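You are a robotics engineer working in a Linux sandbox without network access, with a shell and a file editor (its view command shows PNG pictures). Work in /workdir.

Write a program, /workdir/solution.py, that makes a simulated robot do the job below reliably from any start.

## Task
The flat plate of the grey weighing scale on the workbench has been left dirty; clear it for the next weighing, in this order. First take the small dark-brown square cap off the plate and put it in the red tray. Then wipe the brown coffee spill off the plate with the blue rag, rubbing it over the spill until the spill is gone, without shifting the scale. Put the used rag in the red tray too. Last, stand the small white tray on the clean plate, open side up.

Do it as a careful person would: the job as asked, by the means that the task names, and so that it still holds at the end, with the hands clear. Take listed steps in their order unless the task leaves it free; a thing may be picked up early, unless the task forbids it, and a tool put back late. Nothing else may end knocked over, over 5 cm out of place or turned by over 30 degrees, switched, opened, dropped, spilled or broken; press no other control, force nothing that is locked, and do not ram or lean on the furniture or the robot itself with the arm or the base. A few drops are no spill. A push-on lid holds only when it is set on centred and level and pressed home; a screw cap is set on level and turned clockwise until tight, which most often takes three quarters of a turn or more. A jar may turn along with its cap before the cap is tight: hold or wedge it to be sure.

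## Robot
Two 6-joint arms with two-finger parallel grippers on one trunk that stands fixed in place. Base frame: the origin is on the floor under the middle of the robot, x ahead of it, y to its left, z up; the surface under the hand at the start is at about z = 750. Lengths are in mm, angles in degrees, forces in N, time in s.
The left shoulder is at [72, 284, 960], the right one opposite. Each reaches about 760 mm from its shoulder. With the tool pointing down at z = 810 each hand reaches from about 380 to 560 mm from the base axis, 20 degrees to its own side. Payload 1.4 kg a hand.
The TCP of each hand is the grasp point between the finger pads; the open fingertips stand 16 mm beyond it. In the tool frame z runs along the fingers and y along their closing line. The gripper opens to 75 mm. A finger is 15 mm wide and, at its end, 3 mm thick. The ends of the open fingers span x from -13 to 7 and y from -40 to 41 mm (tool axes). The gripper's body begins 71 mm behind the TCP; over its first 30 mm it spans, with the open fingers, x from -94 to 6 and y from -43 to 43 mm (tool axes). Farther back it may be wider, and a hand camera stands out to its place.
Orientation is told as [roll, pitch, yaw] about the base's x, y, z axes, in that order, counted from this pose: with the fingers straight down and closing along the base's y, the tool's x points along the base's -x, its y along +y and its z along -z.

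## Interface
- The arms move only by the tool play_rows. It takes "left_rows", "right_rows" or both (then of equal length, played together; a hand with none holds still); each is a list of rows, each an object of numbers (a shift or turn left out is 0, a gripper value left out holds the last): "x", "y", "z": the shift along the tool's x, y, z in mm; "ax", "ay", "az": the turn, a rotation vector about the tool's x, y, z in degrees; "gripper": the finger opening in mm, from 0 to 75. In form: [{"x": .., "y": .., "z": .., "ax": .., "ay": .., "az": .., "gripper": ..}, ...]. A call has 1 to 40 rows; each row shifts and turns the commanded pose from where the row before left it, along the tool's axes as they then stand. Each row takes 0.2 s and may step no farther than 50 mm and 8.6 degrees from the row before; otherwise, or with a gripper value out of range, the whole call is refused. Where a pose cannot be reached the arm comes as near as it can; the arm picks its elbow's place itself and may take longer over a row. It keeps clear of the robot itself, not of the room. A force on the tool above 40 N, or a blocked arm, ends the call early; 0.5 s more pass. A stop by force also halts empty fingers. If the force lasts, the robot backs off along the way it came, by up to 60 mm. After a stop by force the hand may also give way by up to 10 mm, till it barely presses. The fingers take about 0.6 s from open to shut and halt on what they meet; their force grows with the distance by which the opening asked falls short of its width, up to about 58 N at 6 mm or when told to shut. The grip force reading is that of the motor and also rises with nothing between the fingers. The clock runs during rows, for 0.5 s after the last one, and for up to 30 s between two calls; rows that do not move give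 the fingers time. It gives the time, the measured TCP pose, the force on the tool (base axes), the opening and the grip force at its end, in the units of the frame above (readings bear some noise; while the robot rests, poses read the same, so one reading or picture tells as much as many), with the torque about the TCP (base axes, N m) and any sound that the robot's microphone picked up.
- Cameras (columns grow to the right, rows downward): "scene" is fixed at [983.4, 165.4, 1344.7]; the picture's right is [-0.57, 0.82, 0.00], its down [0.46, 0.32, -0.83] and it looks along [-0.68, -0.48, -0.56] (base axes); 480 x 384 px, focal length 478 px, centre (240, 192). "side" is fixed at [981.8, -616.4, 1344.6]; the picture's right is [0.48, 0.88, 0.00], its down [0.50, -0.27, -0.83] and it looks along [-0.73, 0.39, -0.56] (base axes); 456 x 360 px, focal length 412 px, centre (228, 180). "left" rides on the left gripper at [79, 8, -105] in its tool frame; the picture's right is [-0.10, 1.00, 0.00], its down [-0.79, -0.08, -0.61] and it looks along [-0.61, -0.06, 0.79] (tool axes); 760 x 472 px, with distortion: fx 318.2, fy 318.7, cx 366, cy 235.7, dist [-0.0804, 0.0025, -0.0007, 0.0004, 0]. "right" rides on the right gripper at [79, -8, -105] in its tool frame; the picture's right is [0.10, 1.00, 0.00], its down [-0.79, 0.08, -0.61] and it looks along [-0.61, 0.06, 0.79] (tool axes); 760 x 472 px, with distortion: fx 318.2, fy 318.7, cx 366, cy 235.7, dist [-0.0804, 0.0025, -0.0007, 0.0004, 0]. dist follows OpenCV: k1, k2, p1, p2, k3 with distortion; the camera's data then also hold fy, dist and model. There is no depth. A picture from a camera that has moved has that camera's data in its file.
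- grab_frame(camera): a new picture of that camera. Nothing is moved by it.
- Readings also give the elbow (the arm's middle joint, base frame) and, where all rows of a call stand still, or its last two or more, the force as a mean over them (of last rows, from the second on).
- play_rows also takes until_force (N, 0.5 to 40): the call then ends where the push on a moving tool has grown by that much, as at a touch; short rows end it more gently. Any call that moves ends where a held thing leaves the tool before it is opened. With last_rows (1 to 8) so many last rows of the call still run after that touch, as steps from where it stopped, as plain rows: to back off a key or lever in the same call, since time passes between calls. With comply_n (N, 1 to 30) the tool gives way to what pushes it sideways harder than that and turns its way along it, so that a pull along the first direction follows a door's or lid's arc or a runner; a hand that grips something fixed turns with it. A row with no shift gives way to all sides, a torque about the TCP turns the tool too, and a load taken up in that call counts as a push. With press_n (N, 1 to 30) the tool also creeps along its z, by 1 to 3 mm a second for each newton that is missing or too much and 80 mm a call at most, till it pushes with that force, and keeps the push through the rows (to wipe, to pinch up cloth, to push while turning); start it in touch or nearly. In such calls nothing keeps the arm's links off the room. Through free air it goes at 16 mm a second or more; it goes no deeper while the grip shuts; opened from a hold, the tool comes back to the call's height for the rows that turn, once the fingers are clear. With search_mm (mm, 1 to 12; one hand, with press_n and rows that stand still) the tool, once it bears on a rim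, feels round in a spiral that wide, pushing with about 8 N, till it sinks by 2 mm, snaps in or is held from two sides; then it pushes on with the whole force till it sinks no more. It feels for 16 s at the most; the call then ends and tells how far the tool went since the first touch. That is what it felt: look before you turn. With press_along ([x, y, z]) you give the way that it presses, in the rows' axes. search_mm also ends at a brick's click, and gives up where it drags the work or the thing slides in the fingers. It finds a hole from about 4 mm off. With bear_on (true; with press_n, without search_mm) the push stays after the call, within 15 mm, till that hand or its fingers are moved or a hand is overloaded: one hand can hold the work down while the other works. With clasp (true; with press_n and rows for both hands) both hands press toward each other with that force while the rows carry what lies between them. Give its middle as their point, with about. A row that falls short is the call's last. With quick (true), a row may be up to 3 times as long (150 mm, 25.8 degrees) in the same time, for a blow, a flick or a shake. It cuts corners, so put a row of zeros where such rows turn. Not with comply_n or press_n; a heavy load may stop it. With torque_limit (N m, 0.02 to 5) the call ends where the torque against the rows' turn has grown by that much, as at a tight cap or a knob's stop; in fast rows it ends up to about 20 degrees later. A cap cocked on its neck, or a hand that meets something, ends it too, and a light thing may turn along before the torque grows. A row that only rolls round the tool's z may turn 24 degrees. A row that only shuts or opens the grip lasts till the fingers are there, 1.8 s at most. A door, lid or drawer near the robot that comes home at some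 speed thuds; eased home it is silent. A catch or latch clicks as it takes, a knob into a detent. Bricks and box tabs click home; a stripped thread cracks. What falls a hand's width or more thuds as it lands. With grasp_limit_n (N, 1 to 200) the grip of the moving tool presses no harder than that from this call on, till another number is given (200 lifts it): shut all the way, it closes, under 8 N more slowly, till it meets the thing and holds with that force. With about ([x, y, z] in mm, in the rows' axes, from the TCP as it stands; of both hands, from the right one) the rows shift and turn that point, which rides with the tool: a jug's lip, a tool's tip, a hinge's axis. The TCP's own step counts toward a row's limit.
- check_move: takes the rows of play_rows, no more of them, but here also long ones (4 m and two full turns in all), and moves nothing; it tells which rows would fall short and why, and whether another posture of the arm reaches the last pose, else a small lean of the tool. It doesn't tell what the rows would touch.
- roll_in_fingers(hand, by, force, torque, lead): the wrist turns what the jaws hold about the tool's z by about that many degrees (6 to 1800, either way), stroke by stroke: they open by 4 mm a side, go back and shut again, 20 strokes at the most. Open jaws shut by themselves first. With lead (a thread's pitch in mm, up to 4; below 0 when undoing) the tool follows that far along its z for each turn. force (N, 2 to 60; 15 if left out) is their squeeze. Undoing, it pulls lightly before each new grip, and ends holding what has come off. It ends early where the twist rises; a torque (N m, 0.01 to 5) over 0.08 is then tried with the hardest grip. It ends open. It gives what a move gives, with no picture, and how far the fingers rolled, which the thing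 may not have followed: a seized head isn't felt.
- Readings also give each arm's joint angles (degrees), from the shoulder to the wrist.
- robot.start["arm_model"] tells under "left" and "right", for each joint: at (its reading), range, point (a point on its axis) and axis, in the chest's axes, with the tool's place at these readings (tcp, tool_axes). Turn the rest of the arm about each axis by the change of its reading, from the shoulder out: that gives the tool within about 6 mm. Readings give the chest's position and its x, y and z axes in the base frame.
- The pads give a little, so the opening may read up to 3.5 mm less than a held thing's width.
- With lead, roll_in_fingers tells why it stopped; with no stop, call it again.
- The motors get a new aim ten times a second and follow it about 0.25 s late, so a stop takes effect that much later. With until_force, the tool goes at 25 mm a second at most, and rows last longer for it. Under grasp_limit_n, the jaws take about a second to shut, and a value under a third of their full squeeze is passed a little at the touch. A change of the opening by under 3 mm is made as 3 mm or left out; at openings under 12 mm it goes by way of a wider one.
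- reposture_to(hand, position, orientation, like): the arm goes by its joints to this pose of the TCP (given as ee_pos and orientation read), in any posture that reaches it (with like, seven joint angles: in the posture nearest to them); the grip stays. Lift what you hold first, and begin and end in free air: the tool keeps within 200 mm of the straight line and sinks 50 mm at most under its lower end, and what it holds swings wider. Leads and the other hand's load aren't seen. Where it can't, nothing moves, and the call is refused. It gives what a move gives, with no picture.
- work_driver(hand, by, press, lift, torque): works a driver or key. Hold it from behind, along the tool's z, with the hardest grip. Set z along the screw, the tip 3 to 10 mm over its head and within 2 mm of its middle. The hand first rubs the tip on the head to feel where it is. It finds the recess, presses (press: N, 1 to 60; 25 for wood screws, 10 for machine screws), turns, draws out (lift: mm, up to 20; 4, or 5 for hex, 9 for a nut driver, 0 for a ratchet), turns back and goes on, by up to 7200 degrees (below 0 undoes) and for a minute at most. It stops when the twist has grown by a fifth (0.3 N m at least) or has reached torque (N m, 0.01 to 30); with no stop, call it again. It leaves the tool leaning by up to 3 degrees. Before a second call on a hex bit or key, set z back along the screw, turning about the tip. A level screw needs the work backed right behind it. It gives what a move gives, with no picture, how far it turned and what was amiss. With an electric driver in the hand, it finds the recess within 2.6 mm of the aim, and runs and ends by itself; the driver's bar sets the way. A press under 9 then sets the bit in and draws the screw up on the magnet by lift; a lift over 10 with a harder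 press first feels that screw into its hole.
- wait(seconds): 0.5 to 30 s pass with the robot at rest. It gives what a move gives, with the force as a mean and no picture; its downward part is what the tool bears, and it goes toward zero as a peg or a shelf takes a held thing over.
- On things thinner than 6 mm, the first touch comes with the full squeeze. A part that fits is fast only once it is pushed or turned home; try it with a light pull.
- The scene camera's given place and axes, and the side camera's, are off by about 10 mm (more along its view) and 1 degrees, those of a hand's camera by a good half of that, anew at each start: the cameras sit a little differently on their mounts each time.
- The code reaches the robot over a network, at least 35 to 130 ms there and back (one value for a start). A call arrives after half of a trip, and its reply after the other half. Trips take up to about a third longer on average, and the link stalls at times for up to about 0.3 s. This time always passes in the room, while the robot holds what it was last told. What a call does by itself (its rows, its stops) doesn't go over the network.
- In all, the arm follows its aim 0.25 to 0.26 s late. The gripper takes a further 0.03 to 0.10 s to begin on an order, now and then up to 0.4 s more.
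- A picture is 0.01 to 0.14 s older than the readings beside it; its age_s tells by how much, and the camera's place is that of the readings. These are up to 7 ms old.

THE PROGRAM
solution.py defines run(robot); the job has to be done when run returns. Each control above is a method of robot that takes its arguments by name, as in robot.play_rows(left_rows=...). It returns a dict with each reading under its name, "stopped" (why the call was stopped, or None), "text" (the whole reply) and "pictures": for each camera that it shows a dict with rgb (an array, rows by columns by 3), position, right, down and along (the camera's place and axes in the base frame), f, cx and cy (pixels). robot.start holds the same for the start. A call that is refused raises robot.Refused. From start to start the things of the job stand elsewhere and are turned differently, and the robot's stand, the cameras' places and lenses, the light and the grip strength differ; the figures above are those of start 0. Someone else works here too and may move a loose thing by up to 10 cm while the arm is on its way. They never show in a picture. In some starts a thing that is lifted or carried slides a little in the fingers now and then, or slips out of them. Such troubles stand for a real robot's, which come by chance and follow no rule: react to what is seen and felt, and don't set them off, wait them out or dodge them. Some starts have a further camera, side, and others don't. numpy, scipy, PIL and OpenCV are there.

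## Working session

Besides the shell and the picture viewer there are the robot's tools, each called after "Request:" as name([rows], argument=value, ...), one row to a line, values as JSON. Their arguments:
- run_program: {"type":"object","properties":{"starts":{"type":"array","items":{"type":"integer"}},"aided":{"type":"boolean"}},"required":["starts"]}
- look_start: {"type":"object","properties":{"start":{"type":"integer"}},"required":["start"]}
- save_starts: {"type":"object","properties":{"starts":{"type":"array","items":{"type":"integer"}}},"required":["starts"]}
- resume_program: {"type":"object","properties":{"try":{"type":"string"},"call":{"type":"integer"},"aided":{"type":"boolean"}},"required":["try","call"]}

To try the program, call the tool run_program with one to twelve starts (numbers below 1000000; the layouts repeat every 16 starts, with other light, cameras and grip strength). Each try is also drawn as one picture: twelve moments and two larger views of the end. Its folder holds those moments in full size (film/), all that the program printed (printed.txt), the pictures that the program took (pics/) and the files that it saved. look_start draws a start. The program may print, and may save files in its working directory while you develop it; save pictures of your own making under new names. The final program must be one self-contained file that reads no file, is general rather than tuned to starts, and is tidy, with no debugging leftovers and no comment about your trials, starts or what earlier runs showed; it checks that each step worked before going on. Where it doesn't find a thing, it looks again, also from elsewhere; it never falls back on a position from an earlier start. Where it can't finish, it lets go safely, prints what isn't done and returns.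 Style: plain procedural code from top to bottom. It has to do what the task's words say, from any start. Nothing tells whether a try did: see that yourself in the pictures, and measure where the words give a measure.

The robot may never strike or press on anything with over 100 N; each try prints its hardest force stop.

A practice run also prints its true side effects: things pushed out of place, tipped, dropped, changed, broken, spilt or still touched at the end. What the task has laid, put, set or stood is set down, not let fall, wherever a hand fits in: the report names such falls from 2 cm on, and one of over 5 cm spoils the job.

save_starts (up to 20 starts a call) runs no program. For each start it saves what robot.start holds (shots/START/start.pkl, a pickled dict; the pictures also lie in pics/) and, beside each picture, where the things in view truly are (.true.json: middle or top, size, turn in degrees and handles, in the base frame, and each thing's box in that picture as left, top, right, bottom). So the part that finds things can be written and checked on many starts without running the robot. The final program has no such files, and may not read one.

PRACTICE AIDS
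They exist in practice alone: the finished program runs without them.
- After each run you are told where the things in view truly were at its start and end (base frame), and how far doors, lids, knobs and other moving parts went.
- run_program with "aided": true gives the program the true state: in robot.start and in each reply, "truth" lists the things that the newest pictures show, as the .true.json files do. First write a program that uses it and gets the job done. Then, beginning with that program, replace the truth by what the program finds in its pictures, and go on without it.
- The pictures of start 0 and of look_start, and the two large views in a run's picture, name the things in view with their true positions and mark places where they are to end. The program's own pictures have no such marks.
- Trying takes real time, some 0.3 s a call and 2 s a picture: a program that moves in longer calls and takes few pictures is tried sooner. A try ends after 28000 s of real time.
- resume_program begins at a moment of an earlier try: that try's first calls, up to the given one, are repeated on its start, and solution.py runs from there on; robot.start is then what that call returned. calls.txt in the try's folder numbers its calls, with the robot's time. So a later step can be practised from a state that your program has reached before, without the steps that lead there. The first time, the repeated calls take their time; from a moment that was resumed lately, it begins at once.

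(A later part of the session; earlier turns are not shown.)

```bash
    fitting = np.sum(np.abs(edge_misfit(edges, view.eye, guess)) < 1)
    note("  in hand", fitting, edges.seen.sum(), pose, guess)  #DEV
    dev_thing(s, "white tray", guess)  #DEV
    if fitting < max(0.55 * edges.seen.sum(), 12):
        raise Setback("the white tray is not in the fingers as it should be")
    s.places["white tray"] = guess
    take_hold(s, "white tray")


def tray_placed(s):
    tray, scale = s.places["white tray"], s.places["scale"]
    return np.linalg.norm(to_thing(scale, tray[:3]) - PAN - SIZE["scale"][2] * UP) < 22


def place_tray(s):
    """Stand the white tray on the plate."""
    find(s, "white tray")
    if not tray_placed(s):
        poses = approach(s, "white tray", tray_grasps)
        grip(s, 30)
        poses = close_in(s, "white tray", poses)
        take_hold(s, "white tray")
        grip(s, 0, 40)
        settle(s, poses[2], 4)
        check_tray_in_hand(s)
        follow(s, plan(s, tray_places(s, s.places["scale"]))[0])
        check_tray_in_hand(s)
        way, poses = plan(s, tray_places(s, s.places["scale"]))
        follow(s, way)
        settle(s, poses[1], 3)
        touch_down(s, 2)
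        let_go(s, 26)
    view_from(s, disc(s.places["scale"], 120))
    if look(s, "scale", "white tray") < {"scale", "white tray"} or not tray_placed(s):
        raise Setback("the white tray is not on the plate")


# ---------------------------------------------------------------- the job

def run(robot):
    s = SimpleNamespace(robot=robot, reading=robot.start, hand=None, held=None, spill=None)
    dev_start(s)  #DEV
    s.guesses = first_guesses(robot)
    steps = [(survey, "find the scale"), (clear_cap, "put the cap in the red tray"),
             (clean_plate, "wipe the plate and put the rag in the red tray"),
             (place_tray, "stand the white tray on the plate")]
    for index, (step, task) in enumerate(steps):
        for _ in range(TRIES):
            try:
                note("=====", task)  #DEV
                step(s)
                break
            except Setback as setback:
                print(f"Setback while trying to {task}: {setback}")
                note("!!!!!", setback)  #DEV
                recover(s)
        else:
            print("Not done:", "; ".join(task for _, task in steps[index:]))
            return
    print("Done: cap and rag are in the red tray, and the white tray stands on the clean plate.")
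E
python3 - <<'E'
s=open('/workdir/src/a_see.py').read()
s=s.replace('''
# Length, width and height.''','''BULK = np.array([(-94, -43, -71), (-94, 43, -71), (6, -52, -71), (6, 52, -71), (100, -22, -90), (100, 22, -90),
                 (-45, -45, -190), (-45, 45, -190)], float)  # corners of gripper, camera and wrist, in tool axes
RAG_HEIGHT = BENCH + 145  # a rag that hangs from the hand at this height clears the trays
TRIES = 6

# Length, width and height.''')
open('/workdir/src/a_see.py','w').write(s)
E
cat > src/z_dev.py <<'E'


# DEV helpers
import time as _time
np.set_printoptions(precision=1, suppress=True, linewidth=220)
_LOG = open("log.txt", "w")
_N = {'scale': 'kitchen scale', 'red tray': 'reject tray', 'white tray': 'weighing tray', 'cap': 'square bottle cap', 'rag': 'cleaning rag'}
_D = SimpleNamespace(truth={}, calls=0, pics=0)
TRIES = 3


def note(*a):
    print(*a, file=_LOG, flush=True)


def dev_start(s):
    real = s.robot

    def wrapped(name):
        def call(**kw):
            _D.calls += 1
            r = getattr(real, name)(**kw)
            if name == "grab_frame":
                _D.truth.update({t['name']: t for t in r.get('truth', [])})
            return r
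        return call
    _D.truth.update({t['name']: t for t in real.start.get('truth', [])})
    s.robot = SimpleNamespace(start=real.start, **{n: wrapped(n) for n in ("play_rows", "grab_frame", "check_move", "wait")})


def dev_move(s, poses, options):
    r, h = s.reading, s.hand
    p, R = hand_pose(s)
    note(f"  [{_D.calls}] {r['time_s']:.1f} move", p, polar(s, (p, R))[3:], 'lag', (poses[-1][0] if poses else s.command[0]) - read_pose(s)[0], 'F', r[h + '_contact_force'], 'gap', r[h + '_finger_gap'], r[h + '_grip_force'],
         'press' if 'press_n' in options else '', r['stopped'] or '', [l for l in r['text'].split('\n') if not l.startswith(('left', 'right_', 'right j', 'chest', 'time_s', 'stopped'))] or '')


def dev_thing(s, name, pose):
    t = _D.truth.get(_N[name])
    o = ''
    if t and pose is not None:
        sc = _D.truth[_N['scale']]
        true = np.r_[t['centre'][:2], t.get('foot_top_z', [750])[0]]
        rel = to_thing(s.places['scale'], pose[:3]) - to_thing(np.r_[sc['centre'][:2], 750, 0, 0, sc['yaw']], true)
        o = f"err {pose[:3] - true} yaw {wrap(pose[5] - t.get('yaw', 0), SYMMETRY[name]):.1f} rel {rel} tilt {t.get('tilt')} {t.get('corners', '')}"
    note("      ", name, pose, o)


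def dev_look(s, found):
    note(f"  [{_D.calls}] look", list(found), 'dq', s.state[:7], 'tcp err', hand_pose(s)[0] - read_pose(s)[0], 'mount', s.state[7:13])
    for name in found:
        dev_thing(s, name, s.places[name])
    im = s.view.picture['rgb'][..., ::-1].copy()
    for name, pose in s.places.items():
        pts = marks_of(name, pose)
        for u in project(s.view, pts[np.isfinite(sample(s.view, pts[None])[0, :, 0])]):
            cv2.circle(im, tuple(np.rint(u).astype(int).tolist()), 1, (0, 255, 0) if name in found else (0, 255, 255), -1)
    cv2.imwrite(f"v{_D.calls:03d}.jpg", im)


def dev_spill(s, brown, seen):
    im = np.dstack([np.clip(128 + brown / .05 * 127, 0, 255)] * 3).astype(np.uint8)
    im[~seen] = (120, 0, 0)
    note("   brown max %.3f" % brown.max())
    cv2.imwrite(f"s{_D.calls:03d}.png", im)
E
cat > dev/build.py <<'E'
import sys,re
src=''.join(open(f'/workdir/src/{n}.py').read() for n in ('a_see','b_move','c_job'))
if 'final' in sys.argv: src=''.join(l for l in src.splitlines(True) if '#DEV' not in l)
else: src+=open('/workdir/src/z_dev.py').read()
compile(src,'solution.py','exec');open('/workdir/solution.py','w').write(src);print(len(src.splitlines()),'lines')
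E
python3 dev/build.py
```

```text
1310 lines
```

Request:
run_program(starts=[22], aided=true)

```text
start 22: the program ran to its end; ended at 205 s after 164 calls; force stops 0; side effects: none; picture: runs/009_start22/film.png
truly, at the start (base frame, mm): square bottle cap middle [411.0, -293.0, 781.0], turned 136.0 degrees; reject tray middle [270.0, -235.0, 767.0], turned -180.0 degrees; cleaning rag middle [258.0, -388.0, 751.0], its own corners [[337.0, -306.0, 751.0], [180.0, -309.0, 751.0], [181.0, -466.0, 753.0], [338.0, -463.0, 751.0]], 100% lying open; weighing tray middle [621.0, -370.0, 760.0], turned -9.0 degrees; kitchen scale pan top [450.0, -338.0, 768.0], turned -180.0 degrees; kitchen scale tare button middle [395.0, -234.0, 769.0], slid to -0.0 (shut 0.0, open 2.0); staking pin middle [139.0, -535.0, 796.0], slid to -0.0 (shut 0.0, open 6.0); kitchen scale middle [450.0, -320.0, 759.0], turned -180.0 degrees; right press trigger middle [73.0, -498.0, 785.0], slid to -0.0 (shut 0.0, open 3.0)
truly, at the end (base frame, mm): square bottle cap middle [270.0, -192.0, 767.0], turned -91.0 degrees; reject tray middle [270.0, -229.0, 767.0], turned 179.0 degrees; cleaning rag middle [265.0, -233.0, 767.0], its own corners [[326.0, -192.0, 755.0], [199.0, -210.0, 760.0], [200.0, -247.0, 755.0], [316.0, -241.0, 756.0]], 38% lying open; weighing tray middle [455.0, -340.0, 778.0], turned -2.0 degrees; kitchen scale pan top [450.0, -338.0, 768.0], turned 180.0 degrees; kitchen scale tare button middle [395.0, -234.0, 769.0], slid to -0.0 (shut 0.0, open 2.0); kitchen scale middle [450.0, -320.0, 759.0], turned 180.0 degrees; right press trigger middle [73.0, -498.0, 785.0], slid to -0.0 (shut 0.0, open 3.0)
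truly, parts that move: kitchen scale tare button slides from 0 (shut) to 2 (open) mm: -0 at the start, -0 to -0 on the way, -0 at the end; staking pin slides from 0 (shut) to 6 (open) mm: -0 at the start, -0 to -0 on the way, -0 at the end; right press trigger slides from 0 (shut) to 3 (open) mm: -0 at the start, -0 to -0 on the way, -0 at the end; middle press air lever turns from 90 (shut) to 0 (open) degrees: 0 at the start, 0 to 0 on the way, 0 at the end
Done: cap and rag are in the red tray, and the white tray stands on the clean plate.
```

```bash
cd /workdir && ls runs/009_start22 | head -80 && cat runs/009_start22/log.txt | cut -c1-220 | head -150
```

```text
calls.txt
film
film.png
log.txt
pics
printed.txt
s059.png
s099.png
s125.png
solution.py
v009.jpg
v010.jpg
v014.jpg
v015.jpg
v020.jpg
v021.jpg
v025.jpg
v030.jpg
v032.jpg
v037.jpg
v043.jpg
v053.jpg
v054.jpg
v059.jpg
v060.jpg
v064.jpg
v069.jpg
v071.jpg
v078.jpg
v082.jpg
v096.jpg
v099.jpg
v100.jpg
v104.jpg
v108.jpg
v120.jpg
v121.jpg
v125.jpg
v126.jpg
v127.jpg
v130.jpg
v135.jpg
v137.jpg
v145.jpg
v150.jpg
v164.jpg
guess red tray 0.97639203 [ 270. -260.  750.    0.    0.    0.]
guess scale 0.9096149 [ 450. -332.  750.    0.    0.  180.]
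guess white tray 0.8673321 [ 618. -352.  750.    0.    0.  174.]
guess rag 0.97722185 [ 254. -372.  750.    0.    0.    0.]
===== find the scale
    option 0.0 0.04 [270.3 180.  978.3] [242.1 -29.7  18.6  29.7   0.    0.    0. ]
      check 0 0 7 8 every row is in reach
  [2] 4.3 move [289.3  95.8 976.1] [41.6 -0.   0.4 -0. ] lag [-0.6  1.1  2.2] F [3.4, -3.0, 1.4] gap 75.0 0.0   
  [3] 6.1 move [269.5 179.1 980.5] [30.1  0.2 -0.  -0. ] lag [0.2 2.  0. ] F [4.0, -1.4, 1.9] gap 75.0 0.0   
    option -7.83 0.0 [ 321.4 -431.8  970. ] [292.8 -26.8  10.3  22.1  -0.  -20.   -0. ]
      check 0 0 3 4 every row is in reach
  [6] 8.4 move [ 320.7 -431.4  972. ] [ 21.7   0.  -19.9  -0. ] lag [ 0.7 -0.4 -2. ] F [-0.1, 1.4, 1.8] gap 75.0 0.1   
lock 0.90057176 [-6.2  3.   0.3] [ 442. -292.  750.    0.    0.  174.] {'scale': (np.float64(0.7818181818181819), np.float64(0.9727272727272728))} [-0.7  2.3  0.  -5.6  7.5 -1.6  1.3]
lock 0.88364804 [-0.2  0.   0.3] [ 454. -332.  750.    0.    0.  180.] {'scale': (np.float64(0.9272727272727272), np.float64(0.9727272727272728))} [-0.2 -0.1  0.   1.1 -1.2 -0.5 -0. ]
lock 0.8793532 [-3.2  0.   0.3] [ 458. -312.  750.    0.    0.  180.] {'scale': (np.float64(0.8909090909090909), np.float64(0.9818181818181818))} [-0.3  0.6  0.  -0.6  0.9 -0.9  0.3]
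lock 0.8786596 [2.8 0.  0.3] [ 446. -348.  750.    0.    0.  180.] {'scale': (np.float64(0.9181818181818182), np.float64(0.9727272727272728))} [-0.2 -0.1  0.   1.1 -1.2 -0.4 -0. ]
   search scale 0.9 (array([ 453.9, -332.4,  750. ,   -0. ,    0. ,  178.9]), False)
   search red tray -1.0 None
   search white tray 0.41 (array([ 626.4, -384.9,  750. ,    0. ,    0. ,  171. ]), True)
   fit {'scale': array([0.9, 1. ]), 'white tray': array([0.8, 1. ])}
  [9] look ['scale', 'white tray'] dq [-0.2 -0.   0.   1.1 -1.3 -0.6 -0. ] tcp err [ 0.6  0.4 -4.6] mount [-0.2 -0.1  0.3  2.1 -1.5 -6.4]
       scale [ 453.8 -332.   750.     0.1    0.1  178.9] err [  3.8 -12.    0. ] yaw -1.1 rel [0. 0. 0.] tilt 0 
       white tray [ 626.  -385.3  750.    -0.1   -0.1  169.4] err [  5.  -15.3  -0. ] yaw -1.6 rel [-2.2 -0.1  0.2] tilt 0 
===== put the cap in the red tray
   search scale 0.9 (array([ 453.8, -332. ,  750. ,    0.1,    0.1,  178.9]), False)
   search red tray -1.0 None
   search white tray 0.58 (array([ 626. , -385.3,  750. ,   -0.1,   -0.1,  169.4]), False)
   fit {'scale': array([0.9, 1. ]), 'white tray': array([0.9, 1. ])}
  [10] look ['scale', 'white tray'] dq [-0.2 -0.   0.   1.1 -1.3 -0.6  0. ] tcp err [ 0.6  0.4 -4.8] mount [-0.2 -0.1  0.3  2.1 -1.5 -6.4]
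       scale [ 453.7 -331.9  750.     0.1    0.1  178.8] err [  3.7 -11.9   0. ] yaw -1.2 rel [0. 0. 0.] tilt 0 
       white tray [ 625.7 -385.3  750.    -0.1   -0.1  169.3] err [  4.7 -15.3  -0. ] yaw -1.7 rel [-2.1 -0.2  0.3] tilt 0 
    option -8.48 0.1 [ 250.4 -263.7  970. ] [193.8  10.8  10.3   0.    0.    0.   -0. ]
      check 0 0 7 8 every row is in reach
  [12] 16.7 move [ 297.5 -322.1  966. ] [ 9.7  0.7 -8.6 -0.1] lag [-1.9  0.5  0.6] F [1.2, -0.5, -0.2] gap 75.0 0.0   
  [13] 18.1 move [ 250.5 -262.1  971. ] [-0.6 -0.2  0.2 -0. ] lag [-2.3 -0.9 -0.5] F [3.8, 0.9, 2.2] gap 75.0 0.0   
   search scale 0.6 (array([ 449.7, -325.9,  750. ,    0.1,    0.1,  178.8]), False)
   search red tray 0.82 (array([ 271.2, -234.4,  750. ,    0. ,    0. ,    0. ]), True)
   search white tray 0.0 None
   fit {'scale': array([0.6, 0.8]), 'red tray': array([0.8, 0.8])}
  [14] look ['scale', 'red tray'] dq [-0.4 -2.   0.   2.6  0.7 -1.  -3.3] tcp err [-14.1  -4.   -2.8] mount [-0.1 -1.   0.2  3.4 -1.6 -7.9]
       scale [ 434.5 -317.3  750.3    0.2    0.2  181.8] err [-15.5   2.7   0.3] yaw 1.8 rel [0. 0. 0.] tilt 0 
       red tray [ 253.1 -237.7  749.8   -0.1   -0.     1.4] err [-16.9  -2.7  -0.2] yaw 1.4 rel [-1.1 -0.2 -1.6] tilt 0 
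   search scale 0.62 (array([ 430.5, -317.3,  750.3,    0.2,    0.2,  177.8]), False)
   search red tray 0.87 (array([ 255.1, -237.7,  749.8,   -0.1,   -0. ,    1.4]), False)
   search white tray 0.0 None
   fit {'scale': array([0.6, 0.8]), 'red tray': array([0.8, 0.8])}
  [15] look ['scale', 'red tray'] dq [-0.4 -2.1  0.   2.6  0.9 -1.  -3.5] tcp err [-14.9  -4.1  -2.6] mount [-0.1 -1.   0.2  3.4 -1.6 -7.9]
       scale [ 433.4 -316.2  750.4    0.3    0.3  181.9] err [-16.6   3.8   0.4] yaw 1.9 rel [0. 0. 0.] tilt 0 
       red tray [ 252.2 -237.3  749.7   -0.1   -0.     1.5] err [-17.8  -2.3  -0.3] yaw 1.5 rel [-1.6  0.2 -2.1] tilt 0 
   cap 0.19 [ 401.4 -306.2  768.     0.     0.    15. ]
   cap 0.2 [ 419.4 -306.2  752.     0.     0.   135. ]
       cap None 
    option -10.03 0.0 [ 460.9 -372.4  890. ] [407.4 -10.2 -69.7   7.8   0.    0.   -0. ]
      check 0 0 8 9 every row is in reach
  [17] 22.2 move [ 347.  -297.3  935.9] [5.1 0.1 1.2 0. ] lag [ 3.2 -0.9 -0.6] F [-5.7, -0.6, -2.2] gap 75.0 0.1   
  [18] 24.4 move [ 466.  -371.3  896.5] [ 7.6  0.2 -1.1 -0. ] lag [ 0.5 -0.4 -3.4] F [-11.5, 2.4, -2.3] gap 75.0 0.1   
  [19] 25.3 move [ 462.4 -371.7  891.2] [ 7.6  0.3 -0.3 -0. ] lag [-1.  -1.  -4.4] F [7.6, 0.1, 1.7] gap 75.0 0.3   
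   search scale 0.6 (array([ 435.4, -322.2,  750.4,    0.3,    0.3,  181.9]), False)
   search red tray 0.0 None
   search white tray 0.8 (array([ 613.8, -368.4,  749.9,   -0.1,    0.1,  172.4]), False)
   fit {'scale': array([0.7, 0.7]), 'white tray': array([1., 1.])}
  [20] look ['scale', 'white tray'] dq [ 0.3 -0.9  0.   2.2  0.5 -0.8 -2.6] tcp err [-10.5   4.3  -1.4] mount [-0.3 -1.2  0.3  3.9 -1.7 -8.6]
       scale [ 435.7 -318.9  750.5    0.3    0.3  181.2] err [-14.3   1.1   0.5] yaw 1.2 rel [0. 0. 0.] tilt 0 
       white tray [ 609.3 -365.2  749.9   -0.1    0.1  171.9] err [-11.7   4.8  -0.1] yaw 0.9 rel [-1.6 -0.   0.6] tilt 0 
   cap 0.71 [ 395.7 -292.9  768.     0.     0.    45. ]
   cap 0.83 [ 397.7 -284.9  752.     0.     0.    45. ]
       cap [ 394.2 -291.4  768.5    0.     0.    48. ] err [-16.8   1.6   0.5] yaw 2.0 rel [ 2.  -1.5 -0.4] tilt 0 
   search scale 0.66 (array([ 435.7, -318.9,  750.5,    0.3,    0.3,  181.2]), False)
   search red tray 0.0 None
   search white tray 0.94 (array([ 609.3, -365.2,  749.9,   -0.1,    0.1,  171.9]), False)
   fit {'scale': array([0.7, 0.7]), 'white tray': array([1., 1.])}
  [21] look ['scale', 'white tray'] dq [ 0.3 -0.9  0.   2.2  0.5 -0.8 -2.6] tcp err [-10.3   4.   -1.7] mount [-0.3 -1.3  0.3  3.9 -1.8 -8.6]
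       scale [ 436.  -319.1  750.5    0.3    0.3  181.2] err [-14.    0.9   0.5] yaw 1.2 rel [0. 0. 0.] tilt 0 
       white tray [ 609.2 -365.6  749.9   -0.1    0.1  171.9] err [-11.8   4.4  -0.1] yaw 0.9 rel [-1.2  0.1  0.6] tilt 0 
   cap 0.67 [ 396.2 -293.4  768.     0.     0.    45. ]
   cap 0.82 [ 398.2 -285.4  752.     0.     0.    45. ]
       cap [ 394.7 -291.9  768.5    0.     0.    48. ] err [-16.3   1.1   0.5] yaw 2.0 rel [ 1.8 -1.1 -0.4] tilt 0 
    option 0.49 0.0 [ 392.5 -289.9  826. ] [ 332.6    1.7 -133.7  -43.7    0.     0.     0. ]
      check 0 0 4 16 every row is in reach
  [23] 29.2 move [ 386.1 -293.   850. ] [-43.2  -1.1   1.2  -0. ] lag [0.9 1.4 2.9] F [2.2, 0.0, 1.2] gap 75.0 0.1   
  [24] 30.0 move [ 389.4 -289.9  854.9] [-43.6  -0.4   0.2  -0. ] lag [4.  1.4 5.2] F [5.8, 0.5, -0.3] gap 75.0 0.0   
   search scale 0.41 (array([ 436. , -315.1,  750.5,    0.3,    0.3,  181.2]), False)
   search red tray 0.12 (array([ 253.9, -231.6,  749.6,   -0.2,   -0. ,    0.7]), False)
   search white tray 0.28 (array([ 609.2, -363.6,  749.9,   -0.1,    0.1,  169.9]), False)
   fit {'scale': array([0.5, 0.9]), 'red tray': array([0.1, 0.1]), 'white tray': array([0.3, 0.3])}
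   fit {'red tray': array([0.1, 0.1]), 'white tray': array([0.3, 0.3])}
  [25] look ['red tray', 'white tray'] dq [ 0.2 -0.9  0.   2.1  0.5 -0.8 -2.5] tcp err [-14.4   2.9  -1.8] mount [-0.3 -1.3  0.3  3.9 -1.8 -8.6]
       red tray [ 254.5 -233.6  749.6   -0.2   -0.     0.9] err [-15.5   1.4  -0.4] yaw 0.9 rel [-0.3 -4.2 -2.3] tilt 0 
       white tray [ 610.  -363.1  749.9   -0.1    0.1  171.9] err [-11.    6.9  -0.1] yaw 0.9 rel [-2.  -2.4  0.6] tilt 0 
   cap 0.87 [ 392.7 -287.9  768.     0.     0.   135. ]
   cap 0.91 [ 402.7 -295.9  752.     0.     0.   135. ]
       cap [ 394.2 -289.4  768.5    0.     0.   136. ] err [-16.8   3.6   0.5] yaw 0.0 rel [ 2.3 -3.6 -0.4] tilt 0 
  approach cap 3.0905619575975973
  [26] 33.5 move [ 390.  -289.4  855.4] [-44.   -0.4   0.   -0. ] lag [3.7 0.5 5.1] F [-0.9, 0.2, -0.9] gap 56.0 0.0   
  [27] 34.3 move [ 391.5 -288.3  856.4] [-45.5  -0.2  -0.1   0. ] lag [4.3 1.5 6.1] F [0.1, 0.0, -1.7] gap 56.0 0.0   
  close in cap 0.0
  [28] 35.5 move [ 397.2 -287.6  833.1] [-46.3   1.3  -1.4  -0. ] lag [-1.4  1.8 -5.3] F [0.8, -1.6, 2.5] gap 56.0 0.1   
  [29] 36.3 move [ 392.5 -286.6  820.9] [-46.4   0.1   0.3   0. ] lag [-1.9  1.  -3.9] F [-0.4, -0.3, 2.2] gap 56.0 0.0   
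   search scale 0.34 (array([ 432. , -315.1,  750.5,    0.3,    0.3,  179.2]), False)
   search red tray 0.13 (array([ 254.5, -233.6,  749.6,   -0.2,   -0. ,    2.9]), False)
   search white tray 0.02 None
   fit {'scale': array([0.4, 0.8]), 'red tray': array([0.1, 0.1])}
   fit {'red tray': array([0.2, 0.2])}
  [30] look ['red tray'] dq [ 0.2 -0.9 -0.   2.1  0.5 -0.8 -2.5] tcp err [-14.8   2.9  -1.2] mount [-0.3 -1.3  0.3  3.9 -1.8 -8.6]
       red tray [ 253.8 -233.1  749.6   -0.2   -0.     0.9] err [-16.2   1.9  -0.4] yaw 0.9 rel [ 0.4 -4.7 -2.4] tilt 0 
   cap 0.93 [ 392.2 -285.4  768.     0.     0.   135. ]
   cap 0.88 [ 402.2 -293.4  752.     0.     0.   135. ]
       cap [ 392.9 -285.4  768.5    0.     0.   136. ] err [-18.1   7.6   0.5] yaw 0.0 rel [ 3.4 -7.7 -0.4] tilt 0 
  close in cap 4.190763656844439
  [31] 38.4 move [ 390.5 -284.1  794. ] [-46.8   0.2   0.2   0. ] lag [-1.9  1.7 -5. ] F [1.3, 0.0, 2.3] gap 56.0 0.0   
   search scale 0.29 (array([ 432. , -315.1,  750.5,    0.3,    0.3,  179.2]), False)
   search red tray 0.1 None
   search white tray 0.0 None
   fit {'scale': array([0.3, 0.7])}
  [32] look [] dq [ 0.2 -0.9 -0.   2.1  0.5 -0.8 -2.5] tcp err [-15.2   2.8  -0.8] mount [-0.3 -1.3  0.3  3.9 -1.8 -8.6]
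   cap 0.88 [ 390.9 -285.4  768.     0.     0.   135. ]
   cap 0.88 [ 402.9 -293.4  752.     0.     0.   135. ]
       cap [ 389.4 -284.7  768.5    0.     0.   140. ] err [-21.6   8.3   0.5] yaw 4.0 rel [ 6.9 -8.5 -0.4] tilt 0 
  close in cap 4.661559402055572
  [33] 40.1 move [ 386.9 -281.9  791.5] [-43.7  -0.3  -0.1   0. ] lag [-1.7  0.6 -3.8] F [1.2, -1.2, 1.3] gap 56.0 0.1   
  [34] 42.9 move [ 386.5 -282.4  791.2] [-43.4  -0.2   0.   -0. ] lag [-1.3  1.1 -3.5] F [-1.0, -0.1, 0.8] gap 26.8 16.8   
  [35] 44.1 move [ 382.3 -282.4  816.8] [-43.2  -1.    1.   -0. ] lag [3.9 0.7 5.4] F [0.0, -0.7, -4.2] gap 26.8 16.8   
  [36] 45.0 move [ 387.8 -283.5  825.8] [-42.8   0.1  -0.2  -0. ] lag [3.3 1.6 5.2] F [-2.1, -0.2, -4.6] gap 26.8 16.7   
   search scale 0.37 (array([ 436. , -315.1,  750.5,    0.3,    0.3,  181.2]), False)
   search red tray 0.15 (array([ 251.8, -239.1,  749.6,   -0.2,   -0. ,    6.9]), False)
   search white tray 0.0 None
   fit {'scale': array([0.5, 0.8]), 'red tray': array([0.1, 0.1])}
  [37] look ['scale', 'red tray'] dq [-0.8 -1.1 -0.   3.2 -1.5 -0.1 -2.5] tcp err [-12.9  -5.2  -5.4] mount [-1.  -1.   0.2  3.5 -2.2 -8.4]
       scale [ 437.  -320.3  750.5    0.4    0.3  181. ] err [-13.   -0.3   0.5] yaw 1.0 rel [0. 0. 0.] tilt 0 
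       red tray [ 257.2 -238.2  749.6   -0.2   -0.    -0.5] err [-12.8  -3.2  -0.4] yaw -0.5 rel [-1.6 -0.3 -2.5] tilt 0 
    option 0.55 0.0 [ 256.7 -218.   843.5] [ 213.1   22.6 -116.2   66.3   -0.3   -0.1    0. ]
      check 0 0 8 20 every row is in reach
  [39] 47.5 move [ 362.6 -266.3  824.9] [-15.1  -0.2  -1.3   0. ] lag [0.4 1.8 2.7] F [2.8, 0.3, -1.2] gap 26.8 17.6   
  [40] 49.3 move [ 326.8 -244.5  823.3] [12.  -0.2 -0.8  0. ] lag [0.2 1.8 2.4] F [4.4, 0.7, -0.6] gap 26.8 17.1   
  [41] 51.1 move [ 292.8 -228.4  824.4] [39.6 -0.4 -0.6  0. ] lag [0.2 1.4 1.3] F [0.7, 0.3, 0.4] gap 26.8 17.2   
  [42] 53.0 move [ 258.4 -217.6  825. ] [66.6 -0.3 -0.2  0. ] lag [-0.1  0.5 -0. ] F [5.7, 1.8, -0.9] gap 26.8 17.1   
   search scale 0.47 (array([ 439. , -326.3,  750.5,    0.4,    0.3,  181. ]), False)
   search red tray 0.63 (array([ 262.2, -243.2,  750. ,    0. ,    0. ,    0. ]), True)
   search white tray 0.0 None
   fit {'scale': array([0.5, 0.5]), 'red tray': array([0.7, 0.7])}
  [43] look ['scale', 'red tray'] dq [ 0.2 -1.4 -0.   2.6 -0.4  0.2 -2. ] tcp err [-9.2 -7.  -3.2] mount [-1.4 -0.8  0.   2.8 -2.1 -8. ]
       scale [ 439.4 -321.2  750.6    0.4    0.4  180.9] err [-10.6  -1.2   0.6] yaw 0.9 rel [0. 0. 0.] tilt 0 
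       red tray [ 260.4 -239.3  749.8    0.     0.     0.8] err [-9.6 -4.3 -0.2] yaw 0.8 rel [-2.3  0.3 -2.6] tilt 0 
  approach red tray 5.188010867156124
  [44] 54.3 move [ 258.6 -218.5  824.9] [68.2 -0.5 -0.2  0. ] lag [ 0.8 -0.  -0.1] F [0.2, 1.6, -0.5] gap 26.8 16.5   
  [45] 55.5 move [ 262.  -218.3  787.8] [68.3 -0.8 -0.5  0. ] lag [-2.  -0.9 -2.6] F [-0.8, 1.2, 0.9] gap 26.8 16.8   
  [46] 56.3 move [ 258.3 -220.3  783.5] [68.4  0.   0.   0. ] lag [-0.6  0.2 -2.2] F [-1.7, -0.6, 2.0] gap 26.8 16.7   
  [47] 58.1 move [ 259.1 -219.5  780.3] [68.4 -0.1 -0.1  0. ] lag [-1.4 -0.6  1.2] F [-0.7, 0.7, 3.9] gap 26.8 17.0 press  
  [48] 59.5 move [ 259.  -219.5  780.7] [68.4 -0.1  0.  -0. ] lag [-1.3 -0.6 -5.4] F [0.0, -0.6, -0.3] gap 42.8 0.0   
  [49] 60.5 move [ 255.3 -222.1  797.1] [68.6  0.6  0.1  0. ] lag [2.5 2.1 2.5] F [-0.4, 0.6, -2.3] gap 42.8 0.1   
```

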